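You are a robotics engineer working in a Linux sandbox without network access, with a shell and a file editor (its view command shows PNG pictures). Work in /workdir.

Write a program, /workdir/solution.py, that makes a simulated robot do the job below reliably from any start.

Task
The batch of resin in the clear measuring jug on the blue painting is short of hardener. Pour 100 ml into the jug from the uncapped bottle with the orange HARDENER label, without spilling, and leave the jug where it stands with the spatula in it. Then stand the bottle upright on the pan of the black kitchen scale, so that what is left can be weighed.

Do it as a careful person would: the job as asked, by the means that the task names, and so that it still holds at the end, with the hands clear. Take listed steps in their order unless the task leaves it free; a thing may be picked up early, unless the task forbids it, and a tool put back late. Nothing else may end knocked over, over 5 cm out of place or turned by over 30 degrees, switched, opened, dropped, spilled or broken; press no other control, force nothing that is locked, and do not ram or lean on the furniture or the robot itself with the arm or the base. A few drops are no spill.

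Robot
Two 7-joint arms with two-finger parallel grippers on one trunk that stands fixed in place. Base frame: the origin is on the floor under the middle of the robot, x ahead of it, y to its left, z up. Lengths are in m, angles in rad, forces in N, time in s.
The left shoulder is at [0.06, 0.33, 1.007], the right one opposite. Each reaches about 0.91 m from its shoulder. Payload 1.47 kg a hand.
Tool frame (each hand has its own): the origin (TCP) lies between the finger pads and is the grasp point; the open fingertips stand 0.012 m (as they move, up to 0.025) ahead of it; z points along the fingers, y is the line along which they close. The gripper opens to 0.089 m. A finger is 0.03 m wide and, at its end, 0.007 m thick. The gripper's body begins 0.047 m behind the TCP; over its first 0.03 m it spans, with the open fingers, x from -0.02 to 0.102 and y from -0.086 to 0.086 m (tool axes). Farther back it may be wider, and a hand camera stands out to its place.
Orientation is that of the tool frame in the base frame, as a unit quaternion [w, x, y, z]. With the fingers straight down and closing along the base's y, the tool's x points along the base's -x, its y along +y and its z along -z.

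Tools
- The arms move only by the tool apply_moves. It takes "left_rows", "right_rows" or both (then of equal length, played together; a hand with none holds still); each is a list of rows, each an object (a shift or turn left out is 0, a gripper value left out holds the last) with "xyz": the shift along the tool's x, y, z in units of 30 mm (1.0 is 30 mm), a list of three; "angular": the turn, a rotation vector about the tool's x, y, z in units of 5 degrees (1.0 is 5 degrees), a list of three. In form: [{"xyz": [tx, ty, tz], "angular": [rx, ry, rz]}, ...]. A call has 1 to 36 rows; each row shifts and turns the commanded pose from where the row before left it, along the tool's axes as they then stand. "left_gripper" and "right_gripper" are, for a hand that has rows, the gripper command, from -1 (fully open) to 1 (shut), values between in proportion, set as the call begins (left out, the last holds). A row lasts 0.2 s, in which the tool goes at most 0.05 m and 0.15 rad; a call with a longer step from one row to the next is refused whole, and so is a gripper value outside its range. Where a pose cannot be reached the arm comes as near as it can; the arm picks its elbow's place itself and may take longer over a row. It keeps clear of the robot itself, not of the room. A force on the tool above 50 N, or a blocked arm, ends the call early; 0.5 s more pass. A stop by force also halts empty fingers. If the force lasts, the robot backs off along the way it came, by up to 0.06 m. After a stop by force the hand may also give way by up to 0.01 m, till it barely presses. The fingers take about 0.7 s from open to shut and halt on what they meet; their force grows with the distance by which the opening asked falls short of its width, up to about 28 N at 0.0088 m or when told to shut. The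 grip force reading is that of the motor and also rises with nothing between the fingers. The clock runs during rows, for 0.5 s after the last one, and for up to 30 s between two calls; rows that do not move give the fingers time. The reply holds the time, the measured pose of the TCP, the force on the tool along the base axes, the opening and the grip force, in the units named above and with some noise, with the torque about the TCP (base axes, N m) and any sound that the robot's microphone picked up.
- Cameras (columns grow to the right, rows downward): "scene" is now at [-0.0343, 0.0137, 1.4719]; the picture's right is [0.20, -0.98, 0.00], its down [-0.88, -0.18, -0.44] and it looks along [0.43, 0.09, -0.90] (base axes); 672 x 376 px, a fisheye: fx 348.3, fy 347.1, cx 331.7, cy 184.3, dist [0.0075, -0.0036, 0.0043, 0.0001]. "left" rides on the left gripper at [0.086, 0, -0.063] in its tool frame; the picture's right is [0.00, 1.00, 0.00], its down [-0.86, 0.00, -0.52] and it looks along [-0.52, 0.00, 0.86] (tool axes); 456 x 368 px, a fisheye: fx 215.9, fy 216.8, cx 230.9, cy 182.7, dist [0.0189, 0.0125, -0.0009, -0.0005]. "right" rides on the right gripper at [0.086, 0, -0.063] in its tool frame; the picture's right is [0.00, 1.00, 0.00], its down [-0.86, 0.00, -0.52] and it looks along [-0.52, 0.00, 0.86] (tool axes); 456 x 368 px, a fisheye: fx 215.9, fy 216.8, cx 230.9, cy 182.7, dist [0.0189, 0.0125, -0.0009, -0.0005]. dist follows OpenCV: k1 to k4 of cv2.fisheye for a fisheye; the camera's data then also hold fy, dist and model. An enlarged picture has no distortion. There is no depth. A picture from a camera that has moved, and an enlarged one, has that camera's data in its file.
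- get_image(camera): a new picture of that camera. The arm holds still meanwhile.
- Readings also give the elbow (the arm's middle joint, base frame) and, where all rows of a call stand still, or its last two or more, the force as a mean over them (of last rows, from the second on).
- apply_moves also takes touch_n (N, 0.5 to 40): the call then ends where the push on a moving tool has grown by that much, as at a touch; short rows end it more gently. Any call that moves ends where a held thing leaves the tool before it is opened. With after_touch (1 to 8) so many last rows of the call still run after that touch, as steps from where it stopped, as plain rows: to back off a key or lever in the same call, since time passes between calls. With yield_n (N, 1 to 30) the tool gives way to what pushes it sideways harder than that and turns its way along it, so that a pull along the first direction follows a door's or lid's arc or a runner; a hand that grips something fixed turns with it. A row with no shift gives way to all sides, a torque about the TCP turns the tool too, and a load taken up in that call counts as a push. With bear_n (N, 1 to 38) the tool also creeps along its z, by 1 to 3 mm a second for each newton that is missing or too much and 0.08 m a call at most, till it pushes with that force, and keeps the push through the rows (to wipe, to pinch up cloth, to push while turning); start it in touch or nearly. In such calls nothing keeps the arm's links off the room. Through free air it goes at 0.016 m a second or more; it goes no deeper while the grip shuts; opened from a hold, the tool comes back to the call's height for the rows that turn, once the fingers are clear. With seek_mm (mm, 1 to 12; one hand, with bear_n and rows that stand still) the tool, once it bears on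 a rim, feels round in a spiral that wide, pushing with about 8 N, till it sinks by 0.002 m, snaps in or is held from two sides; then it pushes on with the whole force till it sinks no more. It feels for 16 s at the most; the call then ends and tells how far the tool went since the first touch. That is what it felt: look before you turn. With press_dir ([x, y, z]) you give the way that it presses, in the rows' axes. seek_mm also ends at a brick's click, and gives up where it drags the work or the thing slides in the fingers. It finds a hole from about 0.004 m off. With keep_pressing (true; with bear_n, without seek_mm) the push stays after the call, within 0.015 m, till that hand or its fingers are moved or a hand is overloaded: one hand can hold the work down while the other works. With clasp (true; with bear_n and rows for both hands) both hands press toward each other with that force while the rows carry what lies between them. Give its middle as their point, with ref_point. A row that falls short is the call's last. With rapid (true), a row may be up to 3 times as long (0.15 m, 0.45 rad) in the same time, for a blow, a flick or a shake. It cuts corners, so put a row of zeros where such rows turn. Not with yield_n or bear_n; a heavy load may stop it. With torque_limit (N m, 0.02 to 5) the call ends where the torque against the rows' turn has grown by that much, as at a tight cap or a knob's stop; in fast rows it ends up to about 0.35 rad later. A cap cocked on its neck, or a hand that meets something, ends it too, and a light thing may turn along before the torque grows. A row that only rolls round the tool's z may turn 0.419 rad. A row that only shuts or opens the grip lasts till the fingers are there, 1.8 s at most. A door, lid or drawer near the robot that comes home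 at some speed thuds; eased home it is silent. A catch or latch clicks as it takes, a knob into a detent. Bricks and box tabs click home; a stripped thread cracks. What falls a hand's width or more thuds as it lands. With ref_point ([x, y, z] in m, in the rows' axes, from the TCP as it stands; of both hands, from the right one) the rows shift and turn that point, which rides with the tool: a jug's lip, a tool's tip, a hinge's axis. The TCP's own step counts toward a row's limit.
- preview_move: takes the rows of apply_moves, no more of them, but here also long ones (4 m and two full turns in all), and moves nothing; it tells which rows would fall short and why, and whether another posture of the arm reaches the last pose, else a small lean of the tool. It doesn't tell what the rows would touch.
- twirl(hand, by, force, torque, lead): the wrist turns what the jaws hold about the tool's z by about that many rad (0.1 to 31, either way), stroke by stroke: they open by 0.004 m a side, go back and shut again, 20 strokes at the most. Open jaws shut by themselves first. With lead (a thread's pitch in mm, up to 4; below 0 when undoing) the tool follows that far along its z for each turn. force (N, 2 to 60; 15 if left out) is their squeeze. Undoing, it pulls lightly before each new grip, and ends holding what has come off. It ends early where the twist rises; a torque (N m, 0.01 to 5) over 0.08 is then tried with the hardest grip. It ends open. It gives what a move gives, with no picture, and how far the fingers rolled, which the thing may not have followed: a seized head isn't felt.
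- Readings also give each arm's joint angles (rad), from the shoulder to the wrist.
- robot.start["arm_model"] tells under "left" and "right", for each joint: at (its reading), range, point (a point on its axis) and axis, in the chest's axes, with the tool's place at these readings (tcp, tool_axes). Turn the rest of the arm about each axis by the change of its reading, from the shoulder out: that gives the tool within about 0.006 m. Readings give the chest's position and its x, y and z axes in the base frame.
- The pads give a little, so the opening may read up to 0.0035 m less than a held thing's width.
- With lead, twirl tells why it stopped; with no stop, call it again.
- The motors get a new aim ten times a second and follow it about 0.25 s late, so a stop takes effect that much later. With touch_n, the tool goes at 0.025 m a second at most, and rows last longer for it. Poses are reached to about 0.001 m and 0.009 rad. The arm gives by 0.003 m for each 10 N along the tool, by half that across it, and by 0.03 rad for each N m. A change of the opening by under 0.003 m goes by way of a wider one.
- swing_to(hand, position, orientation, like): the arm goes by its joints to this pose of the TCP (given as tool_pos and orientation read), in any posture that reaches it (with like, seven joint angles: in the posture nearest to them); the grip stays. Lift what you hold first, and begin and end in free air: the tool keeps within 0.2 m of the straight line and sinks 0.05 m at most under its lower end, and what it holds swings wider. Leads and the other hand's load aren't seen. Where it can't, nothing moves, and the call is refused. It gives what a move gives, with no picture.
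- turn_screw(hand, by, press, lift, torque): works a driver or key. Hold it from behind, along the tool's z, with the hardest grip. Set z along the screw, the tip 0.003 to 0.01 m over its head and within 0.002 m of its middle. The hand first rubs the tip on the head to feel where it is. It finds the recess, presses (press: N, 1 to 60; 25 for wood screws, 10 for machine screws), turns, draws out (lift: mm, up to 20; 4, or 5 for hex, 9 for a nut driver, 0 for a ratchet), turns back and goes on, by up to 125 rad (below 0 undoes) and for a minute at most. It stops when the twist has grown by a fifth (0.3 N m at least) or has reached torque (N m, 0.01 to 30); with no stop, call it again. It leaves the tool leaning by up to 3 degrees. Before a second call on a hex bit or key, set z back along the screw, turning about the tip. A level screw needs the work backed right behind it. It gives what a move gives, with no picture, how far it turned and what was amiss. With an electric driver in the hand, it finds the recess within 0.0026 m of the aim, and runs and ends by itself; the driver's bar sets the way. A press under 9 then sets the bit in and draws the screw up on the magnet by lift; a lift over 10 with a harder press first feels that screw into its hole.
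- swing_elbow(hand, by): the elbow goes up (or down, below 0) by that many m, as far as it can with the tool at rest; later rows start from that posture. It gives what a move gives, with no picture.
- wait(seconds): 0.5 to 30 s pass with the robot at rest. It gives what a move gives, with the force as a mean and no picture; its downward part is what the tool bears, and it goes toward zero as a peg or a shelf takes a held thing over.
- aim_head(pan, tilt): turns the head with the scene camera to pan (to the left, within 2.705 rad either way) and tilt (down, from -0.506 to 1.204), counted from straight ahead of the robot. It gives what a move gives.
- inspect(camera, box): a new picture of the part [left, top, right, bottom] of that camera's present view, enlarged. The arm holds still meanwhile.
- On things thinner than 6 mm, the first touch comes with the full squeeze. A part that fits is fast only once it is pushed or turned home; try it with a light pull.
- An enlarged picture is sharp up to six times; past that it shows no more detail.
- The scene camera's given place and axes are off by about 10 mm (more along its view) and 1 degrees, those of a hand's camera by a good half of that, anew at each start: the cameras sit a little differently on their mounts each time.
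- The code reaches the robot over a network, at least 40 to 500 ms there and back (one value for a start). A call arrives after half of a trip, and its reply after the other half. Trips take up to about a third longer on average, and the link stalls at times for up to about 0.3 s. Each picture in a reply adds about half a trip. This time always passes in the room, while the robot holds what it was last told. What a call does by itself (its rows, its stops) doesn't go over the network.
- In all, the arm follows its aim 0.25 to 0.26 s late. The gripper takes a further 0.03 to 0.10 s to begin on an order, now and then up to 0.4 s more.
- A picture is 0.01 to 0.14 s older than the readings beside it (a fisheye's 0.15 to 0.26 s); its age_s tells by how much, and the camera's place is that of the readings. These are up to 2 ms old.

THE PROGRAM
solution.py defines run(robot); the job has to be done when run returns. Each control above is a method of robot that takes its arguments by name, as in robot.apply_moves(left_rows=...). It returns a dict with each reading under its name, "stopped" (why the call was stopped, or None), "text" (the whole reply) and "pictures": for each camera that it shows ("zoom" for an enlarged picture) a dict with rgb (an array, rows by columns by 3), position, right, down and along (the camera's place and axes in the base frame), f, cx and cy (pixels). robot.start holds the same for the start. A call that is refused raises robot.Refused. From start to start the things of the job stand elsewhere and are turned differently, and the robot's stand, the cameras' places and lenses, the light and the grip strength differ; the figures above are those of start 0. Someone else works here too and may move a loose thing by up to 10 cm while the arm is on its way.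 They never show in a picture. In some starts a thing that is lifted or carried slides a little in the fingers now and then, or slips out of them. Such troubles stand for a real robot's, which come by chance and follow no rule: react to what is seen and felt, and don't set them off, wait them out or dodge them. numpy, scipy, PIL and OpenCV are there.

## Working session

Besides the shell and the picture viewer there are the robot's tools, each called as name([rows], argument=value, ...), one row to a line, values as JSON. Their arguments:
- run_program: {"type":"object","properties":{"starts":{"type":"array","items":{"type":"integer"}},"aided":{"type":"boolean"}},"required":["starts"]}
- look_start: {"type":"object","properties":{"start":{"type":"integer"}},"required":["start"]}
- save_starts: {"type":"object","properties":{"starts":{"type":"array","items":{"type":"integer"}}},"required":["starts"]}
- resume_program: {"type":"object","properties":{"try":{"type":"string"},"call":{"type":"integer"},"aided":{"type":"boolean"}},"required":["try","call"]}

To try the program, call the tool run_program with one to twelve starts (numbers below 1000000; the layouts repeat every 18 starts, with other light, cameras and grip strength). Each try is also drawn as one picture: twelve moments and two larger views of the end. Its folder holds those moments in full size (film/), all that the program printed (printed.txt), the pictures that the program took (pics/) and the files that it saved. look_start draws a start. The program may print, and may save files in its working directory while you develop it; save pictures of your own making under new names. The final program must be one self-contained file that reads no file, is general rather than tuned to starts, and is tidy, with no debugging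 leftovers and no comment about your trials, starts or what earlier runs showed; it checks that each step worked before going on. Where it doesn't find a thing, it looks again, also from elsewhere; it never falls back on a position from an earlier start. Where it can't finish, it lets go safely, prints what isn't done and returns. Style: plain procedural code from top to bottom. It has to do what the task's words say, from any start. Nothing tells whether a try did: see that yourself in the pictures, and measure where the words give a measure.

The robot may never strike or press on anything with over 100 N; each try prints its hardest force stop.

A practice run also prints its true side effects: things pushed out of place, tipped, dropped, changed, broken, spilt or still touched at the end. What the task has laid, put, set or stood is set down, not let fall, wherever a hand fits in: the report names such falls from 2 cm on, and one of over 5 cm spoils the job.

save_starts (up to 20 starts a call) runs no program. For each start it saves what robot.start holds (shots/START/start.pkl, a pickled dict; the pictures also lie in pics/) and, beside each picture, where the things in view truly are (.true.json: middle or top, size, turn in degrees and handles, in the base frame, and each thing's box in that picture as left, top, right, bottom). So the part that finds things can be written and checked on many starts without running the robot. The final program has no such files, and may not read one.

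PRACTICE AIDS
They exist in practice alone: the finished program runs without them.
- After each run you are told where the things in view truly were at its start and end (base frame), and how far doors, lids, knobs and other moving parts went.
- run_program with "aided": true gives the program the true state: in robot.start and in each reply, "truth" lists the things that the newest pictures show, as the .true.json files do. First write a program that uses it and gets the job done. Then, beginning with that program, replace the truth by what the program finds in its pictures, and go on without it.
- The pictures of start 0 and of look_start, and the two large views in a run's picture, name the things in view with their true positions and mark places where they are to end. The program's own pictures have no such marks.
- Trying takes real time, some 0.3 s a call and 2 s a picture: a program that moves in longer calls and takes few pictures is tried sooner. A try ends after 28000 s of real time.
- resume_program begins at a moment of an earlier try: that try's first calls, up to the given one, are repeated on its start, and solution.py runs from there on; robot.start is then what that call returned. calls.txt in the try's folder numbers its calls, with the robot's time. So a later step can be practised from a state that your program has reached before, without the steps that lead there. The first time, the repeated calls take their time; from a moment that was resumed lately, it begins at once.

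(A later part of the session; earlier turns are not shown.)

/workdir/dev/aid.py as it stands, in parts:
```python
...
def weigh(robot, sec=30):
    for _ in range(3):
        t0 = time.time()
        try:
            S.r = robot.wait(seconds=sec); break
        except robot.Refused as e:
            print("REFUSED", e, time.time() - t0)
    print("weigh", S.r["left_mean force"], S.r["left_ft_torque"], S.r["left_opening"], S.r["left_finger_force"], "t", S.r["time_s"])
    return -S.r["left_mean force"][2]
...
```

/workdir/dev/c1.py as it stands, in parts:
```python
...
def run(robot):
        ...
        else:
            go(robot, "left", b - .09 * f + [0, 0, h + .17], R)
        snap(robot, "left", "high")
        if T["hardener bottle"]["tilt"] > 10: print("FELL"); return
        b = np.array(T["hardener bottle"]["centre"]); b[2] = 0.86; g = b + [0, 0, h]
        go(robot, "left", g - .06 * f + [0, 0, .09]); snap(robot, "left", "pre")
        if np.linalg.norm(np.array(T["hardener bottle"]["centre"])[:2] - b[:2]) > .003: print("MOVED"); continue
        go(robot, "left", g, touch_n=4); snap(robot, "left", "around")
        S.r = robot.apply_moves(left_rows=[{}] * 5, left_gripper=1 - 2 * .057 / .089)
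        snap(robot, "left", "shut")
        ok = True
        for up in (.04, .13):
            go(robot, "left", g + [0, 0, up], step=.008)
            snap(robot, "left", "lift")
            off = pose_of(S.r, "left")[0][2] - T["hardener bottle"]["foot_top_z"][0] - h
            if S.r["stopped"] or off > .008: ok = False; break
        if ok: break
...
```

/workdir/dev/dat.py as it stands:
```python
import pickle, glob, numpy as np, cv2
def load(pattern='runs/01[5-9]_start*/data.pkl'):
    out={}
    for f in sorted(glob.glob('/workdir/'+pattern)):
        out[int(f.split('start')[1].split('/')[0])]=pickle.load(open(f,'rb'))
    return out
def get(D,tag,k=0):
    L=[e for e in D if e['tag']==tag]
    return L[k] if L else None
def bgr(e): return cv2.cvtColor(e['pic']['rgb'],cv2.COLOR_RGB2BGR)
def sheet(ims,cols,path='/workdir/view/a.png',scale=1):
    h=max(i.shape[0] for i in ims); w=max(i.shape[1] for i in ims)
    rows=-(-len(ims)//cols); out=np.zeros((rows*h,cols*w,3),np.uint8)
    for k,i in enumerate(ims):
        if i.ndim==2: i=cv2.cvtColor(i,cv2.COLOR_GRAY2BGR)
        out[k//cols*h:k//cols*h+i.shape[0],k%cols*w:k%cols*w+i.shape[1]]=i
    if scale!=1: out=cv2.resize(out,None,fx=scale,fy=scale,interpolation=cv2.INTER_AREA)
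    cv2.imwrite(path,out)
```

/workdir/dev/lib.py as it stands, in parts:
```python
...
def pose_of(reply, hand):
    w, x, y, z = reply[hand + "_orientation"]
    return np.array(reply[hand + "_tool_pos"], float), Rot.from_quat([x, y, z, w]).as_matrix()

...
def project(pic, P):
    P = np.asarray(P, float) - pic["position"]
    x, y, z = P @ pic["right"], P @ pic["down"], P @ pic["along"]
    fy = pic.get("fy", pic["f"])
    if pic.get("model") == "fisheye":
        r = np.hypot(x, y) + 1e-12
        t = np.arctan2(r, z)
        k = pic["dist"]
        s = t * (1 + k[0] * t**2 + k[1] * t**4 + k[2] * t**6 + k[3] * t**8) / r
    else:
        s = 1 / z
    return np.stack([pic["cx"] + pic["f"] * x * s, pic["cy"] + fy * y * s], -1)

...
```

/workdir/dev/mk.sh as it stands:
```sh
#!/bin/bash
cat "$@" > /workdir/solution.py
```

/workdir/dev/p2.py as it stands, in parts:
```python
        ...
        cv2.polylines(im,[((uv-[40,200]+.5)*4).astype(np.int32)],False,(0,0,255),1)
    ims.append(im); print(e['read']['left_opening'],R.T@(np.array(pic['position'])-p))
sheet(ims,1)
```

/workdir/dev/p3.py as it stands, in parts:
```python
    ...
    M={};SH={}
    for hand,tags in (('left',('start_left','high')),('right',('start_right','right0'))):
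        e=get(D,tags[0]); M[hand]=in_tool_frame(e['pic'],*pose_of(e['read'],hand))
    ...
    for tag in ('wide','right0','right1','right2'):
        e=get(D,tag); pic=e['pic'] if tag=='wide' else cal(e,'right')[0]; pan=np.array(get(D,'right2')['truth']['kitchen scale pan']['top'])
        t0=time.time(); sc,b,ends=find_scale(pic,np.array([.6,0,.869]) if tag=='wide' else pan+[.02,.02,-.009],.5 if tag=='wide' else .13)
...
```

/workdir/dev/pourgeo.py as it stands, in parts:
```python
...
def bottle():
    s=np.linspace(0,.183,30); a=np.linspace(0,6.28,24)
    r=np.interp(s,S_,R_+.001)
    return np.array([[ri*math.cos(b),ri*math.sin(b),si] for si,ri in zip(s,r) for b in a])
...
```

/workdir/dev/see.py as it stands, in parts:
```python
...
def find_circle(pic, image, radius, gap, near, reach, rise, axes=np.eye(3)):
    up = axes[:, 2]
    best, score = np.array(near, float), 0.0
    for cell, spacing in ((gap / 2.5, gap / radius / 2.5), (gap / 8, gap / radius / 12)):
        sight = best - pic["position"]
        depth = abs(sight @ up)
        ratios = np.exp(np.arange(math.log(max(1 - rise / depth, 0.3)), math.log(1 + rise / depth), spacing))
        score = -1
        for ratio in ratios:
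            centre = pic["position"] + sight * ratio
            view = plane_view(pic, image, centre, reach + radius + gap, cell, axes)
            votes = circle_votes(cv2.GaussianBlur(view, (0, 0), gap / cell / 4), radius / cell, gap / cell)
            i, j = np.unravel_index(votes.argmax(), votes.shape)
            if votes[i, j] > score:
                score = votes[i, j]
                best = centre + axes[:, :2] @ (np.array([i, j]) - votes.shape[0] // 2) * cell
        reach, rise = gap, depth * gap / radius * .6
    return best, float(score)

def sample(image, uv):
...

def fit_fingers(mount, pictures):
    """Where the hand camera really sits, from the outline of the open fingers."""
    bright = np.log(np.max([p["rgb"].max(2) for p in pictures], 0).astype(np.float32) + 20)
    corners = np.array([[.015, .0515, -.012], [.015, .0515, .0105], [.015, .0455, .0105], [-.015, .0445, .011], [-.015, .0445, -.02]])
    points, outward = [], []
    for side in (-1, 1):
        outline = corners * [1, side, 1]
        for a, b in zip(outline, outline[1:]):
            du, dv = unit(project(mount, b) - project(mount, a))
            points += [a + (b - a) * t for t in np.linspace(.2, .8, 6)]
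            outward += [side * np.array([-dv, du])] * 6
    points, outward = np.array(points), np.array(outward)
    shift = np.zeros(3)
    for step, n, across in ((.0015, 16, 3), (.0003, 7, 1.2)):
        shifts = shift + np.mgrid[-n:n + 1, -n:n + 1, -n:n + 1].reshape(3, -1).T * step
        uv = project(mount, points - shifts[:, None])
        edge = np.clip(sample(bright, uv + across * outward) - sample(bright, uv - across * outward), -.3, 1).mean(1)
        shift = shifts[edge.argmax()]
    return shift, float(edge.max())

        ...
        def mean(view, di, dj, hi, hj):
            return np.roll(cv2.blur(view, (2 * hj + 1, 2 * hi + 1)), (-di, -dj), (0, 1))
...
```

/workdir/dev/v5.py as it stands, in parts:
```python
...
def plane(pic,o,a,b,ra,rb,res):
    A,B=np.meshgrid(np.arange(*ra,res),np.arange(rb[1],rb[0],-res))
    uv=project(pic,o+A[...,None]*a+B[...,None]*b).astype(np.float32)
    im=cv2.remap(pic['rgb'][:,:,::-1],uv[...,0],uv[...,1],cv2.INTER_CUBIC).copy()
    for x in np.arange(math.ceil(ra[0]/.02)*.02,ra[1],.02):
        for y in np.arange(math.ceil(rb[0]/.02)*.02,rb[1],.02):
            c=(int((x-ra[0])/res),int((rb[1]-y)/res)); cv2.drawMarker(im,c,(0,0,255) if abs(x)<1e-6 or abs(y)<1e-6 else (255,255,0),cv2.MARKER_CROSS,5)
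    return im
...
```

```bash
cd /workdir
cat > dev/main.py <<'E'
"""Pour 100 ml of hardener into the measuring jug, then stand the bottle on the kitchen scale.

The left arm handles the bottle. The right hand only lends its camera, which watches the scale.
The hardener goes in by portions, and the wrist weighs the bottle between them.
"""
import math
from types import SimpleNamespace

import cv2
import numpy as np
from scipy import ndimage
from scipy.spatial.transform import Rotation

UP = np.array([0.0, 0.0, 1.0])
FINGERS_DOWN = np.diag([-1.0, 1.0, -1.0])

# The things (m). The bottle is known by the orange ring that its cap left on the neck.
RING_RADIUS = 0.0171
RING_HEIGHT = 0.1675
LIP_OVER_RING = 0.016
LIP_RADIUS = 0.016
RIM_RADIUS = 0.0645
SCALE_LENGTH, SCALE_WIDTH, SCALE_HEIGHT = 0.22, 0.17, 0.018
DISPLAY_OFFSET, PAN_OFFSET = 0.084, 0.018

# The grip: from the side and somewhat from above, so that the hand clears the cups on the bench.
GRIP_PITCH = math.radians(30)
GRIP_HEIGHT = 0.112
GRIP_OPENING = 0.057
FULL_OPENING = 0.089
WRIST_ON_TOP = [0.8, -0.2, 0.0, 2.2, -1.8, 0.6, 2.1]

# The pour (tilts in degrees, masses in g). The bottle tips to the left, over the near side of the jug.
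DOSE = 100 * 0.97
POUR_YAW = math.radians(15)
POUR_WAY = np.array([math.cos(math.radians(85)), math.sin(math.radians(85)), 0.0])
LIP_FROM_RIM = np.array([-0.020, -0.027, 0.055])
READY_TILT, STEEPEST_TILT = 70.0, 95.0
# Held level for long, the bottle would drain to about LEVEL_MASS, and it keeps MASS_PER_DEGREE more for each
# degree short of that. One short dip lets out DIP_SHARE of the excess.
LEVEL_MASS, MASS_PER_DEGREE, DIP_SHARE = 224.0, 20.0, 0.6


# ---------------------------------------------------------------- geometry

def unit(v):
    return v / np.linalg.norm(v)


def heading(yaw):
    return np.array([math.cos(yaw), math.sin(yaw), 0.0])


def side_grip(yaw):
    """Tool axes for holding an upright bottle, with the hand camera on top."""
    z = heading(yaw) * math.cos(GRIP_PITCH) - UP * math.sin(GRIP_PITCH)
    y = np.cross(heading(yaw), UP)
    return np.stack([np.cross(y, z), y, z], axis=1)


def yaw_toward(place):
    """The way from which the left hand comes at a place on the bench."""
    return math.atan2(place[1] - 0.1, place[0])


def turn_between(start, end):
    return Rotation.from_matrix(start.T @ end).as_rotvec()


def eased(count):
    return (1 - np.cos(np.pi * np.arange(1, count + 1) / count)) / 2


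def pour_pose(rim, held, tilt):
    """The tool's pose at a tilt: beside the jug when upright, with the lip over it when steep."""
    tip = Rotation.from_rotvec(np.cross(UP, POUR_WAY) * math.radians(tilt)).as_matrix()
    stages = [0, 55, READY_TILT, 82]
    lip = (rim + LIP_FROM_RIM - POUR_WAY * np.interp(tilt, stages, [0.18, 0.04, 0.005, 0])
           + UP * np.interp(tilt, stages, [0.145, 0.04, 0.018, 0]))
    axes = tip @ side_grip(POUR_YAW)
    return lip - tip @ (UP * LIP_OVER_RING + POUR_WAY * LIP_RADIUS) - axes @ held, axes


# ---------------------------------------------------------------- reading pictures

def project(pic, points):
    rays = np.asarray(points) - pic["position"]
    x, y, z = rays @ pic["right"], rays @ pic["down"], rays @ pic["along"]
    if pic.get("model") == "fisheye":
        across = np.hypot(x, y) + 1e-12
        angle = np.arctan2(across, z)
        stretch = angle * (1 + sum(k * angle ** (2 * i + 2) for i, k in enumerate(pic["dist"]))) / across
    else:
        stretch = 1 / np.maximum(z, 1e-6)
    return np.stack([pic["cx"] + pic["f"] * x * stretch, pic["cy"] + pic.get("fy", pic["f"]) * y * stretch], axis=-1)


def seen_from(pic, origin, axes):
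    """The same picture, with its camera given in another frame."""
    turned = {name: axes.T @ pic[name] for name in ("right", "down", "along")}
    return dict(pic, position=axes.T @ (pic["position"] - origin), **turned)


def middle_of_view(pic, height):
    along = np.asarray(pic["along"])
    return pic["position"] + along * (height - pic["position"][2]) / min(along[2], -0.3)


def plane_view(pic, image, centre, half, cell, axes):
    """The image as seen square on in a plane; rows run along the first axis and columns along the second."""
    n = round(half / cell)
    grid = np.moveaxis(np.mgrid[-n:n + 1, -n:n + 1], 0, -1) * cell
    pixels = project(pic, centre + grid @ axes[:, :2].T).astype(np.float32)
    return cv2.remap(image, pixels[..., 0], pixels[..., 1], cv2.INTER_LINEAR, borderValue=math.nan)


def peak(scores, centre, cell, axes):
    """The best cell of a plane view and the place that it stands for."""
    index = np.unravel_index(scores.argmax(), scores.shape)
    return index, centre + axes[:, :2] @ (np.array(index) - scores.shape[0] // 2) * cell


def circle_scores(view, radius, gap):
    """For each centre, how much of the circle round it is a thin bright line (0 to 1)."""
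    margin = math.ceil(radius + gap)
    size = view.shape[0] - 2 * margin
    angles = np.linspace(0, 2 * np.pi, 48, endpoint=False)
    total = np.zeros((size, size), np.float32)
    for angle in angles:
        corners = [(margin + round(r * math.cos(angle)), margin + round(r * math.sin(angle)))
                   for r in (radius - gap, radius, radius + gap)]
        inner, line, outer = (view[i:i + size, j:j + size] for i, j in corners)
        ridge = np.maximum(np.nan_to_num(line - np.maximum(inner, outer)), 0)
        total += ridge / (ridge + 0.5)
    return total / len(angles)


def find_circle(pic, image, radius, gap, near, reach, rise, axes=np.eye(3)):
    """Centre and score of the best circle of this radius, within reach of near and within rise of its plane."""
    best, best_score = np.array(near, float), 0.0
    for cell, spacing in ((gap / 2.5, gap / radius / 2.5), (gap / 8, gap / radius / 12)):
        sight = best - pic["position"]
        depth = max(abs(sight @ axes[:, 2]), 0.02)
        best_score = 0.0
        for ratio in np.exp(np.arange(math.log(max(1 - rise / depth, 0.4)), math.log(1 + rise / depth), spacing)):
            centre = pic["position"] + sight * ratio
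            view = plane_view(pic, image, centre, reach + radius + gap, cell, axes)
            scores = circle_scores(cv2.GaussianBlur(view, (0, 0), gap / cell / 4), radius / cell, gap / cell)
            index, place = peak(scores, centre, cell, axes)
            if scores[index] > best_score:
                best, best_score = place, scores[index]
        reach, rise = gap, 0.6 * depth * gap / radius
    return best, best_score


def find_ring(pic, near, reach, rise, least=0.33, axes=np.eye(3)):
    """Centre of the orange ring on the bottle's neck, or None."""
    rgb = pic["rgb"].astype(np.float32)
    orange = np.clip((rgb[..., 0] - rgb[..., 1]) / (rgb.sum(axis=2) + 30), 0, 0.3) / 0.08
    centre, score = find_circle(pic, orange, RING_RADIUS, 0.004, near, reach, rise, axes)
    return centre if score > least else None


def find_rim(pic, near, reach, rise):
    """Centre of the jug's rim, or None."""
    pale = np.log(pic["rgb"].min(axis=2).astype(np.float32) + 30) / 0.15
    centre, score = find_circle(pic, pale, RIM_RADIUS, 0.005, near, reach, rise)
    return centre if score > 0.33 else None


def box_means(view, cell, along, across, length, width):
    """For each cell, the mean over a box that lies so far along the rows and across them (m)."""
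    means = cv2.blur(view, (round(width / cell) | 1, round(length / cell) | 1))
    return np.roll(means, (-round(along / cell), -round(across / cell)), (0, 1))


def find_pan(pic, near, reach):
    """Middle of the scale's pan, or None. The scale is a dark gap in the yellow bench with a display at one end."""
    rgb = pic["rgb"].astype(np.float32)
    yellow = np.maximum(rgb[..., :2].min(axis=2) - rgb[..., 2], 0)
    yellow = np.minimum(yellow / max(np.percentile(yellow, 85), 1), 1).astype(np.float32)
    light = (rgb[..., 1] / max(np.percentile(rgb[..., 1], 90), 1)).astype(np.float32)
    centre = near - UP * SCALE_HEIGHT / 2
    cell, band = 0.003, 0.024
    best, best_score = None, 0.25
    for yaw in np.radians(np.arange(-90, 90, 3)):
        axes = Rotation.from_rotvec(UP * yaw).as_matrix()
        bench = np.nan_to_num(plane_view(pic, yellow, centre, reach + 0.14, cell, axes))
        shine = np.nan_to_num(plane_view(pic, light, centre, reach + 0.14, cell, axes), nan=1)
        border = 0
        for side in (-1, 1):
            for outside in (-1, 1):
                along, across = (side * (size + outside * band) / 2 for size in (SCALE_LENGTH, SCALE_WIDTH))
                border += outside * (box_means(bench, cell, along, 0, band, SCALE_WIDTH - band)
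                                     + box_means(bench, cell, 0, across, SCALE_LENGTH - band, band)) / 4
        scores = border * np.clip(1.5 - 1.5 * box_means(shine, cell, 0, 0, SCALE_LENGTH, SCALE_WIDTH), 0, 1)
        index, place = peak(scores, centre, cell, axes)
        if scores[index] > best_score:
            display = {}
            for end in (-1, 1):
                left, middle, right = (box_means(shine, cell, end * DISPLAY_OFFSET, across, 0.02, width)[index]
                                       for across, width in ((-0.052, 0.02), (0, 0.05), (0.052, 0.02)))
                display[end] = middle - max(left, right)
            front = max(display, key=display.get)
            if display[front] > 0.12:
                best, best_score = place - axes[:, 0] * front * PAN_OFFSET + UP * SCALE_HEIGHT / 2, scores[index]
    return best


def find_camera_shift(mount, pictures):
    """How far a hand camera sits from its given place (tool axes), from the outline of the open fingers; or None."""
    bright = np.log(np.max([pic["rgb"].max(axis=2) for pic in pictures], axis=0).astype(np.float32) + 20)
    corners = np.array([[0.015, 0.0515, -0.012], [0.015, 0.0515, 0.0105], [0.015, 0.0455, 0.0105],
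                        [-0.015, 0.0445, 0.011], [-0.015, 0.0445, -0.02]])
    points, outward = [], []
    for side in (-1, 1):
        outline = corners * [1, side, 1]
        for start, end in zip(outline, outline[1:]):
            du, dv = unit(project(mount, end) - project(mount, start))
            for share in np.linspace(0.2, 0.8, 6):
                points.append(start + (end - start) * share)
                outward.append([-side * dv, side * du])
    shift, contrast = np.zeros(3), 0.0
    for step, n, width in ((0.0015, 16, 3.0), (0.0003, 7, 1.2)):
        shifts = shift + np.mgrid[-n:n + 1, -n:n + 1, -n:n + 1].reshape(3, -1).T * step
        pixels = project(mount, np.array(points) - shifts[:, None])
        outside, inside = (ndimage.map_coordinates(bright, (pixels + way * width * np.array(outward)).T[::-1], order=1)
                           for way in (1, -1))
        contrasts = np.clip(outside - inside, -0.3, 1).mean(axis=0)
        shift, contrast = shifts[contrasts.argmax()], contrasts.max()
    return shift if contrast > 0.35 else None


# ---------------------------------------------------------------- moving and feeling

def pose_of(reply, hand):
    w, x, y, z = reply[hand + "_orientation"]
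    return np.array(reply[hand + "_tool_pos"]), Rotation.from_quat([x, y, z, w]).as_matrix()


def wait(job, seconds):
    for _ in range(4):
        try:
            job.reply = job.robot.wait(seconds=seconds)
            return
        except job.robot.Refused as refusal:
            print("A wait was refused:", refusal)
    raise RuntimeError("the robot does not answer")


def follow(job, poses, hand="left", **options):
    """Go through the poses, one to a row. Tells whether the hand got to the last without a stop."""
    place, axes = job.aim[hand]
    rows = []
    for next_place, next_axes in poses:
        rows.append({"xyz": (axes.T @ (next_place - place) / 0.03).tolist(),
                     "angular": (np.degrees(turn_between(axes, next_axes)) / 5).tolist()})
        place, axes = next_place, next_axes
    try:
        job.reply = job.robot.apply_moves(**{hand + "_rows": rows}, **options)
    except job.robot.Refused as refusal:
        print("A move was refused:", refusal)
        wait(job, 0.5)
    true_place, true_axes = pose_of(job.reply, hand)
    arrived = (not job.reply["stopped"] and np.linalg.norm(true_place - place) < 0.007
               and np.linalg.norm(turn_between(true_axes, axes)) < 0.03)
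    job.aim[hand] = (place, axes) if arrived else (true_place, true_axes)
    return arrived


def move(job, place, axes=None, hand="left", speed=0.12, **options):
    """Go straight to a pose, starting and ending gently. Tells whether the hand got there without a stop."""
    start, start_axes = job.aim[hand]
    turn = turn_between(start_axes, start_axes if axes is None else axes)
    seconds = np.pi / 2 * max(np.linalg.norm(place - start) / speed, np.linalg.norm(turn) / 0.4)
    shares = eased(int(np.clip(math.ceil(seconds / 0.2), 2, 36)))
    poses = [(start + (place - start) * s, start_axes @ Rotation.from_rotvec(turn * s).as_matrix()) for s in shares]
    return follow(job, poses, hand, **options)


def move_or_fail(job, place, axes=None, hand="left", speed=0.12):
    axes = job.aim[hand][1] if axes is None else axes
    if not move(job, place, axes, hand, speed) and (job.reply["stopped"] or not move(job, place, axes, hand, speed)):
        raise RuntimeError(f"the {hand} hand did not get to {np.round(place, 2)}")


def swing(job, place, axes):
    """Bring the empty left hand to a pose high over the bench, in the posture that suits pouring."""
    x, y, z, w = Rotation.from_matrix(axes).as_quat()
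    for detour in ([0, 0, 0], [-0.05, 0.05, 0], [-0.05, 0.1, 0.05]):
        try:
            job.reply = job.robot.swing_to(hand="left", position=(place + detour).tolist(),
                                           orientation=[w, x, y, z], like=WRIST_ON_TOP)
        except job.robot.Refused:
            continue
        job.aim["left"] = pose_of(job.reply, "left")
        return
    raise RuntimeError("the left arm finds no way to the bottle")


def set_opening(job, opening):
    follow(job, [job.aim["left"]] * 5, left_gripper=1 - 2 * opening / FULL_OPENING)


def weigh(job, seconds):
    """The mass that the left hand bears (g)."""
    count = math.ceil(seconds / 15)
    forces = []
    for _ in range(count):
        wait(job, seconds / count)
        forces.append(job.reply["left_mean force"][2])
    return -np.mean(forces) / 0.00981


# ---------------------------------------------------------------- looking

def picture(job, camera):
    """A new picture, with a hand camera at its true place."""
    pic = job.robot.get_image(camera=camera)["pictures"][camera]
    if camera in job.shift:
        pic = dict(pic, position=pic["position"] + job.aim[camera][1] @ job.shift[camera])
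    return pic


def lookouts(hand):
    """Places high over the bench's front edge from which a hand looks down on its half of it."""
    side = 1 if hand == "left" else -1
    return [np.array([x, side * y, 1.29]) for x, y in ((0.27, 0.42), (0.27, 0.28), (0.36, 0.35), (0.30, 0.15))]


def prepare_hand(job, hand):
    """Take a hand out of the head's view, and find where its camera really sits."""
    pictures = [job.robot.start["pictures"][hand]]
    job.mount[hand] = seen_from(pictures[0], *pose_of(job.robot.start, hand))
    for place in lookouts(hand):
        move(job, place, FINGERS_DOWN, hand, speed=0.2, **{hand + "_gripper": -1})
        pictures.append(picture(job, hand))
        shift = find_camera_shift(job.mount[hand], pictures)
        if shift is not None:
            job.shift[hand] = shift
            job.mount[hand]["position"] += shift
            return
    raise RuntimeError(f"the {hand} camera does not see its fingers")


def search_from_above(job, hand, find):
    """Look with a hand from one lookout after another, then return it to the first."""
    found = None
    for place in lookouts(hand):
        move(job, place, FINGERS_DOWN, hand, speed=0.2)
        found = find(picture(job, hand))
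        if found is not None:
            break
    move(job, lookouts(hand)[0], FINGERS_DOWN, hand, speed=0.2)
    return found


def search_with_head(job, find):
    """Look over the bench part by part, enlarged."""
    for pan, tilt in ((0, 0.82), (-0.4, 0.82), (0.4, 0.82), (0, 1.05), (0, 0.6), (-0.75, 0.75), (0.75, 0.75)):
        job.robot.aim_head(pan=pan, tilt=tilt)
        found = find(job.robot.inspect(camera="scene", box=[224, 76, 448, 300])["pictures"]["zoom"])
        if found is not None:
            return found
    return None


def search_bottle(job):
    def find(pic):
        return find_ring(pic, middle_of_view(pic, 1.03), 0.3, 0.12)

    ring = search_with_head(job, find)
    for hand in ("left", "right"):
        if ring is None:
            ring = search_from_above(job, hand, find)
    if ring is None:
        raise RuntimeError("no upright hardener bottle is in sight")
    return ring


def search_jug(job, bench):
    rim = search_from_above(job, "left", lambda pic: find_rim(pic, middle_of_view(pic, bench + 0.21), 0.3, 0.07))
    if rim is None:
        raise RuntimeError("the jug is not in sight")
    return rim


def search_scale(job, bench):
    def find(pic):
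        return find_pan(pic, middle_of_view(pic, bench + SCALE_HEIGHT), 0.3)

    pan = search_from_above(job, "right", find)
    if pan is None:
        pan = search_with_head(job, find)
    if pan is None:
        raise RuntimeError("the scale is not in sight")
    return pan


def ring_in_hand(job):
    """The ring's centre in the tool frame, or None if it is not over the fingers."""
    pic = dict(job.mount["left"], rgb=picture(job, "left")["rgb"])
    upright = side_grip(0).T
    return find_ring(pic, upright @ UP * (RING_HEIGHT - GRIP_HEIGHT - 0.01), 0.025, 0.035, 0.22, upright)


def grip_error(held):
    """How far the bottle sits from the meant grip: ahead, to the left and up."""
    return side_grip(0) @ held - UP * (RING_HEIGHT - GRIP_HEIGHT)


def check_grip(job):
    """See how the bottle sits in the hand. Tells whether it sits well enough to be tipped."""
    held = ring_in_hand(job)
    if held is None or job.reply["left_opening"] < GRIP_OPENING + 0.004:
        return False
    job.held = held
    ahead, _, up = grip_error(held)
    return abs(ahead) < 0.009 and up > -0.016


# ---------------------------------------------------------------- handling the bottle

def over_bottle(ring, back, up):
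    """A pose so far behind and above the grip of a standing bottle."""
    yaw = yaw_toward(ring)
    return ring + UP * (GRIP_HEIGHT - RING_HEIGHT + up) - heading(yaw) * back, side_grip(yaw)


def back_away(job):
    """Draw the open hand up and back from the bottle."""
    place, axes = job.aim["left"]
    move_or_fail(job, place - 0.06 * unit(axes[:, 2] * [1, 1, 0]) + 0.09 * UP, speed=0.08)


def sight_bottle(job, ring):
    """Bring the hand in front of the bottle, following it if it has been moved. Returns its ring, or None."""
    move_or_fail(job, *over_bottle(ring, 0.09, 0.17))
    ring = find_ring(picture(job, "left"), ring, 0.16, 0.06)
    for _ in range(4):
        if ring is None:
            break
        move_or_fail(job, *over_bottle(ring, 0.06, 0.09))
        expected, ring = ring, find_ring(picture(job, "left"), ring, 0.13, 0.02)
        if ring is not None and np.linalg.norm(ring - expected) < 0.012:
            return ring
    return None


def put_down(job, spot):
    """Lower the upright bottle until what lies at the spot bears it, then let go and back away."""
    for _ in range(5):
        place, axes = job.aim["left"]
        depth = (place + axes @ job.held)[2] - RING_HEIGHT - spot[2] + 0.015
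        count = int(np.clip(depth / 0.0025, 2, 36))
        follow(job, [(place - UP * 0.0025 * i, axes) for i in range(1, count + 1)], touch_n=2.5)
        if weigh(job, 2) < 120:
            break
    else:
        raise RuntimeError("nothing bears the bottle")
    set_opening(job, FULL_OPENING)
    job.holding = False
    back_away(job)


def carry_over(job, spot, clearance):
    """Bring the bottle upright over a spot, with its foot so far above it."""
    axes = side_grip(yaw_toward(spot))
    move_or_fail(job, spot + UP * (RING_HEIGHT + clearance) - axes @ job.held, axes)


def grasp_and_lift(job, ring):
    """One try to take the bottle from where it stands. If it fails, the bottle stands free again."""
    place, axes = over_bottle(ring, 0, 0)
    held = ring_in_hand(job) if move(job, place, axes, speed=0.04, touch_n=4) else None
    if held is None or np.abs(grip_error(held)).max() > 0.006:
        print("The bottle is not between the fingers; backing away.")
        back_away(job)
        return False
    job.held, job.home, job.holding = held, ring - UP * RING_HEIGHT, True
    set_opening(job, GRIP_OPENING)
    if all(move(job, place + UP * height, speed=0.06) and check_grip(job) for height in (0.03, 0.07, 0.13)):
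        return True
    print("The bottle slipped; setting it down to grip it anew.")
    if weigh(job, 2) > 120:
        put_down(job, job.home)
    else:
        set_opening(job, FULL_OPENING)
        job.holding = False
        back_away(job)
    return False


def pick_up(job, ring):
    for _ in range(6):
        sighted = sight_bottle(job, ring)
        if sighted is None:
            move_or_fail(job, *over_bottle(ring, 0.12, 0.27))
            move_or_fail(job, lookouts("left")[0], speed=0.2)
            ring = search_bottle(job)
            swing(job, *over_bottle(ring, 0.09, 0.27))
        elif grasp_and_lift(job, sighted):
            return
        else:
            ring = sighted
    raise RuntimeError("the bottle could not be picked up")


def put_back(job):
    """Stand the bottle where it was taken from."""
    carry_over(job, job.home, 0.13)
    check_grip(job)
    carry_over(job, job.home, 0.035)
    put_down(job, job.home)


# ---------------------------------------------------------------- pouring

def tilt_now(job):
    axis = job.aim["left"][1] @ side_grip(0).T @ UP
    return math.degrees(math.acos(min(axis[2], 1)))


def follow_tilts(job, tilts):
    return follow(job, [pour_pose(job.rim, job.held, tilt) for tilt in tilts])


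def right_bottle(job):
    """Tip the bottle back quickly, let the last drops fall in the jug, then bring it upright beside it."""
    for _ in range(3):
        if tilt_now(job) > READY_TILT + 1:
            follow_tilts(job, [*np.linspace(tilt_now(job), READY_TILT, 9)[1:], *[READY_TILT] * 4])
        if READY_TILT + 1 >= tilt_now(job) > 2:
            follow_tilts(job, tilt_now(job) * (1 - eased(32)))
    if tilt_now(job) > 2:
        raise RuntimeError("the bottle could not be brought upright")


def sight_jug(job):
    """Hold the bottle beside the jug, following the jug if it has been moved."""
    detours = [[-0.06, -0.06, 0.03], [0.04, -0.03, 0.05], [-0.08, 0.04, 0.08]]
    detour = [0, 0, 0]
    for _ in range(8):
        place, axes = pour_pose(job.rim, job.held, 0)
        move_or_fail(job, place + detour, axes)
        expected, rim = job.rim, find_rim(picture(job, "left"), job.rim, 0.14, 0.03)
        if rim is not None:
            job.rim = rim
            if not any(detour) and np.linalg.norm(rim - expected) < 0.015:
                return
            detour = [0, 0, 0]
        elif detours:
            detour = detours.pop(0)
        else:
            break
    raise RuntimeError("the jug is no longer in sight")


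def ready_to_pour(job):
    """Bring the bottle's lip over the jug, just short of pouring, with a sound grip."""
    for _ in range(4):
        sight_jug(job)
        if not follow_tilts(job, READY_TILT * eased(32)):
            raise RuntimeError("the bottle could not be brought over the jug")
        if check_grip(job):
            return
        print("The bottle has slid in the fingers; setting it down to grip it anew.")
        right_bottle(job)
        put_back(job)
        pick_up(job, job.home + UP * RING_HEIGHT)
    raise RuntimeError("the bottle keeps sliding in the fingers")


def pour(job):
    """Pour in ever smaller portions, learning from each how steep the next must be."""
    sight_jug(job)
    full = mass = weigh(job, 90)
    level_mass, last_held = LEVEL_MASS, None
    for _ in range(10):
        missing = DOSE - job.poured
        if missing < 4:
            break
        ready_to_pour(job)
        # A bottle that sits otherwise than for the last portion may run sooner, so it is tipped with more care.
        slid = 0 if last_held is None else abs(grip_error(job.held)[0] - grip_error(last_held)[0])
        unsure = last_held is None or slid > 0.002
        if slid > 0.002:
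            level_mass -= MASS_PER_DEGREE * 350 * slid
        last_held = job.held
        portion = missing * (0.55 if unsure else 0.75 if missing > 20 else 1.0)
        tilt = min(90 - (mass - portion / DIP_SHARE - level_mass) / MASS_PER_DEGREE, STEEPEST_TILT)
        tilt = max(tilt, READY_TILT + 8)
        follow_tilts(job, [*np.linspace(READY_TILT, tilt - 5, 7)[1:], *np.linspace(tilt - 5, tilt, 7)[1:], *[tilt] * 7])
        right_bottle(job)
        before, mass = mass, weigh(job, 30)
        if full - mass > DOSE - 20:
            mass = (mass + weigh(job, 30)) / 2
        if job.reply["left_opening"] < GRIP_OPENING + 0.004:
            raise RuntimeError("the bottle is no longer in the hand")
        job.poured = full - mass
        print(f"Tipped to {tilt:.1f} degrees: {job.poured:.0f} g poured so far.")
        shown = before - (before - mass) / DIP_SHARE - (90 - tilt) * MASS_PER_DEGREE
        level_mass += (0.8 if unsure else 0.5) * (shown - level_mass)
    if job.poured < DOSE - 8:
        raise RuntimeError("too little hardener comes out")


# ---------------------------------------------------------------- weighing what is left

def stand_on_scale(job):
    """Stand the bottle on the pan, and see that it does stand there."""
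    for _ in range(3):
        pan = search_scale(job, job.home[2])
        for _ in range(4):
            carry_over(job, pan, 0.11)
            expected, pan = pan, find_pan(picture(job, "right"), pan, 0.13)
            if pan is None:
                carry_over(job, job.home, 0.13)
                pan = search_scale(job, job.home[2])
            if np.linalg.norm(pan - expected) < 0.012:
                break
        check_grip(job)
        carry_over(job, pan, 0.035)
        put_down(job, pan)
        ring = find_ring(picture(job, "left"), pan + UP * RING_HEIGHT, 0.13, 0.03)
        if ring is not None and np.linalg.norm(ring - pan - UP * RING_HEIGHT) < 0.028:
            return
        print("The bottle does not stand in the middle of the pan; picking it up again.")
        pick_up(job, pan + UP * RING_HEIGHT if ring is None else ring)
    raise RuntimeError("the bottle does not stay on the pan")


def withdraw(job):
    place, axes = job.aim["left"]
    move(job, np.array([0.38, 0.05, max(place[2], 1.22)]), side_grip(0), speed=0.15)


def let_go_safely(job):
    if job.holding:
        try:
            right_bottle(job)
            put_back(job)
            withdraw(job)
        except (RuntimeError, job.robot.Refused) as trouble:
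            print("The bottle could not be put back:", trouble)


def run(robot):
    job = SimpleNamespace(robot=robot, reply=robot.start, mount={}, shift={}, holding=False, poured=0.0,
                          aim={hand: pose_of(robot.start, hand) for hand in ("left", "right")},
                          held=None, home=None, rim=None)
    steps_left = ["pour 100 ml of hardener into the jug", "stand the bottle on the scale"]
    try:
        for hand in ("left", "right"):
            prepare_hand(job, hand)
        ring = search_bottle(job)
        job.rim = search_jug(job, ring[2] - RING_HEIGHT)
        swing(job, *over_bottle(ring, 0.09, 0.27))
        pick_up(job, ring)
        pour(job)
        steps_left.pop(0)
        stand_on_scale(job)
        withdraw(job)
        print(f"Done: about {job.poured:.0f} g of hardener poured, and the bottle stands on the scale.")
    except (RuntimeError, robot.Refused) as trouble:
        print(f"Stopped, as {trouble}. About {job.poured:.0f} g poured. Not done: {'; '.join(steps_left)}.")
        let_go_safely(job)
E
cat > dev/spy.py <<'E'

# ---- practice wrapper
import builtins, pickle, time as _time
np.set_printoptions(precision=1, suppress=True, linewidth=200)
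_log = open("log.txt", "a"); _T = {}; _DATA = []; _t0 = _time.time()
def print(*a): builtins.print(*a, file=_log, flush=True)
_J = []
def _note(r):
    for t in r.get("truth") or []: _T[t["name"]] = t
class _Spy:
    def __init__(s, r): s.r = r; s.start = r.start; s.Refused = r.Refused; _note(r.start)
    def __getattr__(s, name):
        def call(**kw):
            t = _time.time(); r = getattr(s.r, name)(**kw); _note(r)
            if "time_s" in r: _T["t"] = r["time_s"]
            if r.get("stopped"): print("  STOP", name, r["stopped"][:90], _T["t"])
            if _time.time() - t > 100: print("  slow call", name, round(_time.time() - t))
            for l in r["text"].split("\n"):
                if "sound" in l or "thud" in l: print("  SOUND", l[:100])
            return r
        return call
_fc = find_circle
def find_circle(pic, image, radius, gap, near, reach, rise, axes=np.eye(3)):
    c, sc = _fc(pic, image, radius, gap, near, reach, rise, axes)
    hand = not np.allclose(axes, np.eye(3)); err = ""
    if radius == RIM_RADIUS and "measuring jug" in _T: err = (c - np.array(_T["measuring jug"]["centre"]) - [.002, -.0175, .07]) * 1000
    elif "hardener bottle" in _T and not hand: err = (c - np.array(_T["hardener bottle"]["centre"]) - [0, 0, .076]) * 1000
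    if hand: print("  held", round(float(sc), 2), grip_error(c) * 1000, "tilt", _T.get("hardener bottle", {}).get("tilt"), "open", _J[0].reply["left_opening"], _J[0].reply["left_finger_force"], _T.get("t"))
    else: print("  rim" if radius == RIM_RADIUS else "  ring", round(float(sc), 2), np.round(c * 1000), "err", err, _T.get("t"))
    _DATA.append(("circle", pic, radius, near, reach, rise, axes, c, sc))
    return c, sc
_fp = find_pan
def find_pan(pic, near, reach):
    c = _fp(pic, near, reach); _DATA.append(("pan", pic, near, reach, c))
    print("  pan", None if c is None else np.round(c * 1000), "err", (c - _T["kitchen scale pan"]["top"]) * 1000 if c is not None and "kitchen scale pan" in _T else "", _T.get("t"))
    return c
_ph = prepare_hand
def prepare_hand(job, hand):
    _J[:] = [job]; _ph(job, hand); print("  shift", hand, job.shift[hand] * 1000)
_fo = follow
def follow(job, poses, hand="left", **o):
    ok = _fo(job, poses, hand, **o); p, R = pose_of(job.reply, hand)
    if not ok and not job.reply["stopped"]: print("  SHORT", hand, np.round(poses[-1][0] * 1000), (p - poses[-1][0]) * 1000, np.degrees(turn_between(R, poses[-1][1])), job.reply[hand + "_joint angles"])
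    a = math.degrees(math.acos(min((R @ side_grip(0).T @ UP)[2], 1)))
    if hand == "left" and job.holding and a > 75: print("  peak", round(a, 2), job.reply["left_joint angles"])
    return ok
_we = weigh
def weigh(job, s):
    m = _we(job, s); print("  weigh", s, round(m, 1), _T.get("t"), "real", round(_time.time() - _t0)); return m
_run = run
def run(robot):
    _run(_Spy(robot))
    pickle.dump(_DATA, open("data.pkl", "wb"))
    pic = robot.get_image(camera="right")["pictures"]["right"]
    pans = [e[-1] for e in _DATA if e[0] == "pan" and e[-1] is not None]
    if pans:
        u, v = project(pic, pans[-1] - [.05, 0, 0])
        z = robot.inspect(camera="right", box=[int(u - 55), int(v - 55), int(u + 55), int(v + 55)])["pictures"]["zoom"]
        cv2.imwrite("display.png", z["rgb"][::-1, ::-1, ::-1])
E
cd dev && cat > p4.py <<'E'
from dat import *
import time
exec(open('main.py').read().replace('return best\n','return best,best_score\n'))
np.set_printoptions(precision=1,suppress=True,linewidth=200)
A=load()
for s,D in A.items():
    out=[]
    e=get(D,'start_left'); M=seen_from(e['pic'],*pose_of(e['read'],'left')); sh=find_camera_shift(M,[e['pic']]); M['position']+=sh; out+=[sh*1000]
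    for tag in ('wide','tile2','right0','right2','right3','tile0','tile1'):
        e=get(D,tag); pic=e['pic']; pan=np.array(get(D,'right2')['truth']['kitchen scale pan']['top'])
        b,sc=find_pan(pic,middle_of_view(pic,.878),.45 if tag=='wide' else .3)
        out+=[tag,round(float(sc),2),None if b is None else (b-pan)[:2]*1000]
    print(s,*out); out=[]
    for tag in ('around','shut','lift','tilt65','over','left'):
        pic=dict(M,rgb=get(D,tag)['pic']['rgb']); up=side_grip(0).T
        h=find_ring(pic,up@UP*(RING_HEIGHT-GRIP_HEIGHT-.01),.025,.035,.22,up)
        out+=[tag,None if h is None else grip_error(h)*1000]
    pic=get(D,'start_left')['pic']; r=find_rim(pic,middle_of_view(pic,1.07),.3,.07)
    print('   ',*out,'rim',None if r is None else r*1000)
E
python3 p4.py
```

```text
20 [ 1.8  6.6 -1.8] wide 0.62 [11.9  8.7] tile2 0.64 [8.9 8.7] right0 0.44 [-1.9 -0.1] right2 0.44 [-5.  -0.4] right3 0.45 [-2.  -0.3] tile0 0.25 None tile1 0.25 None
    around [1.2 3.2 2.1] shut [ 2.2 -0.1  1.1] lift [ 2.2 -0.1  1.1] tilt65 [ 2.2 -0.1  1.3] over [ 1.9 -0.7  2.1] left None rim None
21 [3.3 2.1 2.1] wide 0.65 [-22.7  29.1] tile2 0.61 [-25.7  26.1] right0 0.53 [2.9 2.6] right2 0.54 [-0.   2.5] right3 0.45 [ 3.  -0.4] tile0 0.25 None tile1 0.25 None
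    around [1.8 2.1 2.2] shut [ 1.4 -0.   3. ] lift [ 1.9 -0.   3. ] tilt65 [ 1.9 -0.   3. ] over [ 1.9 -0.   3. ] left None rim None
22 [-6.9  0.6 14.1] wide 0.51 [28.2 -9.8] tile2 0.52 [28.2 -9.8] right0 0.67 [-1.8 -2.9] right2 0.57 [-4.5 -5.5] right3 0.54 [-1.5 -5.5] tile0 0.25 None tile1 0.25 None
    around [-1.   0.5 -0.1] shut [-0.8 -1.2 -0.1] lift [-0.8 -0.7 -0.1] tilt65 [-1.  -0.7 -0.1] over [-1.  -0.5 -0.1] left None rim [ 436.3  421.1 1095.8]
23 [-1.2 -4.2  1.5] wide 0.61 [ 11.7 -24.6] tile2 0.55 [ 11.7 -21.6] right0 0.5 [-12.2  -5.9] right2 0.49 [-15.2  -6.1] right3 0.47 [-15.2  -5.9] tile0 0.25 None tile1 0.25 None
    around [0.4 0.3 1.7] shut [0.9 0.3 1.7] lift [ -1.  -0. -35.] tilt65 [ 0.5  0.5 -1.9] over [-1.5  0.3 -5. ] left None rim None
24 [-3.9  0.6  6. ] wide 0.48 [ 49.2 -17.5] tile2 0.46 [ 46.2 -23.5] right0 0.42 [-4.1 -6. ] right2 0.44 [-10.   -5.9] right3 0.41 [-7.1 -6. ] tile0 0.25 None tile1 0.25 None
    around [0.3 0.  0.6] shut [0.8 0.5 0.6] lift [0.3 0.  0.6] tilt65 [0.8 0.  0.6] over [1.  0.  0.4] left None rim None
25 [  7.8  -3.9 -10.2] wide 0.58 [24.  2.] tile2 0.56 [24. -1.] right0 0.54 [-2.6  1.1] right2 0.55 [-2.6  1.1] right3 0.47 [0.4 1.2] tile0 0.25 None tile1 0.25 None
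    around [-0.8  2.3  0.6] shut [-0.3  0.1  0.6] lift [-0.3  0.1  0.6] tilt65 [-0.3  0.1  0.6] over [-0.8  0.1  0.6] left [ 19.2   1.7 -51.4] rim None
```

```bash
cd /workdir && sh dev/mk.sh dev/main.py dev/spy.py && python3 -c "import solution" && rm -f log.txt
```

```text
(no output)
```

run_program(starts=[26,27,28,29], aided=true)

```text
start 26: the program ran to its end; ended at 363 s after 90 calls; force stops 0; side effects: hardener bottle is still touched; picture: runs/016_start26/film.png
truly, at the start (base frame, m): hardener bottle middle [0.573, -0.112, 0.951], turned -9.0 degrees; measuring jug middle [0.541, 0.441, 1.009], turned -90.0 degrees; kitchen scale pan top [0.538, -0.27, 0.878], turned -90.0 degrees; mixing cup middle [0.45, -0.1, 0.906], turned -90.0 degrees; stand cup middle [0.449, 0.227, 0.89], turned -70.0 degrees
truly, at the end (base frame, m): hardener bottle middle [0.58, -0.118, 0.954], turned -5.0 degrees; measuring jug middle [0.541, 0.441, 1.009], turned -90.0 degrees; kitchen scale pan top [0.538, -0.27, 0.878], turned -90.0 degrees; mixing cup middle [0.45, -0.1, 0.906], turned -90.0 degrees; mixing cup middle [0.67, 0.0, 0.906], turned -90.0 degrees; microfibre cloth middle [0.714, -0.128, 0.863], its own corners [[0.653, -0.063, 0.863], [0.651, -0.183, 0.866], [0.771, -0.192, 0.863], [0.773, -0.071, 0.863]], 100% lying open; kitchen scale middle [0.52, -0.27, 0.869], turned -90.0 degrees; notched spreader middle [0.471, 0.054, 0.861], turned -98.0 degrees; heat gun switch middle [0.82, -0.156, 0.916], slid to 0.0 (shut 0.0, open 0.012); heat gun middle [0.82, -0.155, 0.889], turned -90.0 degrees; mixing cup middle [0.705, 0.123, 0.906], turned -90.0 degrees; fourth drawer middle [0.538, 0.05, 0.719], slid to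 0.0 (shut 0.0, open 0.36); lid middle [0.52, -0.45, 1.038], turned -115.0 degrees; resin bottle middle [0.52, -0.45, 0.951], turned -115.0 degrees; lid middle [0.42, -0.4, 0.868], turned -90.0 degrees; stand cup middle [0.449, 0.227, 0.89], turned -70.0 degrees
truly, parts that move: heat gun switch slides from 0 (shut) to 12 (open) mm: 0 at the start, 0 to 0 on the way, 0 at the end; kitchen scale tare button slides from 0 (shut) to 2 (open) mm: -0 at the start, -0 to -0 on the way, -0 at the end; fourth drawer slides from 0 (shut) to 360 (open) mm: 0 at the start, 0 to 0 on the way, 0 at the end; alcohol spray bottle trigger turns from 0 (shut) to 20 (open) degrees: -0 at the start, -0 to -0 on the way, -0 at the end

start 27: the program ran to its end; ended at 401 s after 85 calls; force stops 0; side effects: none; picture: runs/016_start27/film.png
truly, at the start (base frame, m): hardener bottle middle [0.531, -0.171, 0.951], turned -3.0 degrees; measuring jug middle [0.491, 0.391, 1.009], turned -90.0 degrees; kitchen scale pan top [0.488, -0.32, 0.878], turned -90.0 degrees; mixing cup middle [0.4, -0.15, 0.906], turned -90.0 degrees; silicone spatula middle [0.526, 0.362, 1.048], turned -106.0 degrees; stand cup middle [0.399, 0.177, 0.89], turned -70.0 degrees
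truly, at the end (base frame, m): hardener bottle middle [0.476, -0.322, 0.969], turned -19.0 degrees; measuring jug middle [0.491, 0.391, 1.009], turned -90.0 degrees; lid middle [0.47, -0.5, 1.038], turned -115.0 degrees; stand cup middle [0.399, 0.177, 0.89], turned -70.0 degrees; notched spreader middle [0.421, 0.004, 0.861], turned -98.0 degrees; mixing cup middle [0.4, -0.15, 0.906], turned -90.0 degrees; silicone spatula middle [0.526, 0.362, 1.048], turned -106.0 degrees; mixing cup middle [0.62, -0.05, 0.906], turned -90.0 degrees; resin bottle middle [0.47, -0.5, 0.951], turned -115.0 degrees; mixing cup middle [0.655, 0.073, 0.906], turned -90.0 degrees; stand cup middle [0.615, 0.195, 0.89], turned -10.0 degrees; kitchen scale tare button middle [0.384, -0.375, 0.879], slid to -0.0 (shut 0.0, open 0.002); lid middle [0.37, -0.45, 0.868], turned -90.0 degrees
truly, parts that move: kitchen scale tare button slides from 0 (shut) to 2 (open) mm: -0 at the start, -0 to -0 on the way, -0 at the end; heat gun switch slides from 0 (shut) to 12 (open) mm: 0 at the start, 0 to 0 on the way, 0 at the end; fourth drawer slides from 0 (shut) to 360 (open) mm: 0 at the start, 0 to 0 on the way, 0 at the end; alcohol spray bottle trigger turns from 0 (shut) to 20 (open) degrees: -0 at the start, -0 to -0 on the way, -0 at the end; dial turns from 0 (shut) to 355 (open) degrees: 0 at the start, 0 to 0 on the way, 0 at the end; fifth drawer slides from 0 (shut) to 360 (open) mm: 0 at the start, 0 to 0 on the way, 0 at the end

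start 28: the program ran to its end; ended at 402 s after 83 calls; force stops 0; side effects: none; picture: runs/016_start28/film.png
truly, at the start (base frame, m): hardener bottle middle [0.569, 0.019, 0.951], turned 163.0 degrees; measuring jug middle [0.541, 0.441, 1.009], turned -90.0 degrees; kitchen scale pan top [0.538, -0.27, 0.878], turned -90.0 degrees; mixing cup middle [0.45, -0.1, 0.906], turned -90.0 degrees; stand cup middle [0.449, 0.227, 0.89], turned -70.0 degrees
truly, at the end (base frame, m): hardener bottle middle [0.569, 0.017, 0.951], turned 162.0 degrees; measuring jug middle [0.541, 0.441, 1.009], turned -90.0 degrees; kitchen scale pan top [0.538, -0.27, 0.878], turned -90.0 degrees; lid middle [0.52, -0.45, 1.038], turned -115.0 degrees; mixing cup middle [0.45, -0.1, 0.906], turned -90.0 degrees; notched spreader middle [0.471, 0.054, 0.861], turned -98.0 degrees; stand cup middle [0.449, 0.227, 0.89], turned -70.0 degrees; resin bottle middle [0.52, -0.45, 0.951], turned -115.0 degrees; mixing cup middle [0.67, 0.0, 0.906], turned -90.0 degrees; lid middle [0.42, -0.4, 0.868], turned -90.0 degrees; silicone spatula middle [0.576, 0.412, 1.048], turned -106.0 degrees
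truly, parts that move: fourth drawer slides from 0 (shut) to 360 (open) mm: 0 at the start, 0 to 0 on the way, 0 at the end; kitchen scale tare button slides from 0 (shut) to 2 (open) mm: -0 at the start, -0 to -0 on the way, -0 at the end; heat gun switch slides from 0 (shut) to 12 (open) mm: 0 at the start, 0 to 0 on the way, 0 at the end; alcohol spray bottle trigger turns from 0 (shut) to 20 (open) degrees: -0 at the start, -0 to -0 on the way, -0 at the end; dial turns from 0 (shut) to 355 (open) degrees: 0 at the start, 0 to 0 on the way, 0 at the end

start 29: the program ran to its end; ended at 395 s after 81 calls; force stops 0; side effects: none; picture: runs/016_start29/film.png
truly, at the start (base frame, m): hardener bottle middle [0.514, 0.023, 0.951], turned 167.0 degrees; measuring jug middle [0.491, 0.391, 1.009], turned -90.0 degrees; kitchen scale pan top [0.488, -0.32, 0.878], turned -90.0 degrees; mixing cup middle [0.4, -0.15, 0.906], turned -90.0 degrees; stand cup middle [0.399, 0.177, 0.89], turned -70.0 degrees; silicone spatula middle [0.526, 0.362, 1.048], turned -106.0 degrees
truly, at the end (base frame, m): hardener bottle middle [0.486, -0.324, 0.969], turned 135.0 degrees; measuring jug middle [0.491, 0.391, 1.009], turned -90.0 degrees; kitchen scale pan top [0.488, -0.32, 0.878], turned -90.0 degrees; lid middle [0.47, -0.5, 1.038], turned -115.0 degrees; stand cup middle [0.399, 0.177, 0.89], turned -70.0 degrees; notched spreader middle [0.421, 0.004, 0.861], turned -98.0 degrees; mixing cup middle [0.4, -0.15, 0.906], turned -90.0 degrees; silicone spatula middle [0.526, 0.362, 1.048], turned -106.0 degrees; mixing cup middle [0.62, -0.05, 0.906], turned -90.0 degrees; resin bottle middle [0.47, -0.5, 0.951], turned -115.0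 degrees; mixing cup middle [0.655, 0.073, 0.906], turned -90.0 degrees; stand cup middle [0.615, 0.195, 0.89], turned -10.0 degrees; kitchen scale tare button middle [0.384, -0.375, 0.879], slid to -0.0 (shut 0.0, open 0.002); lid middle [0.37, -0.45, 0.868], turned -90.0 degrees
truly, parts that move: kitchen scale tare button slides from 0 (shut) to 2 (open) mm: -0 at the start, -0 to -0 on the way, -0 at the end; fourth drawer slides from 0 (shut) to 360 (open) mm: 0 at the start, 0 to 0 on the way, 0 at the end; heat gun switch slides from 0 (shut) to 12 (open) mm: 0 at the start, 0 to 0 on the way, 0 at the end; alcohol spray bottle trigger turns from 0 (shut) to 20 (open) degrees: -0 at the start, -0 to -0 on the way, -0 at the end; dial turns from 0 (shut) to 355 (open) degrees: 0 at the start, 0 to 0 on the way, 0 at the end; fifth drawer slides from 0 (shut) to 360 (open) mm: 0 at the start, 0 to 0 on the way, 0 at the end
```

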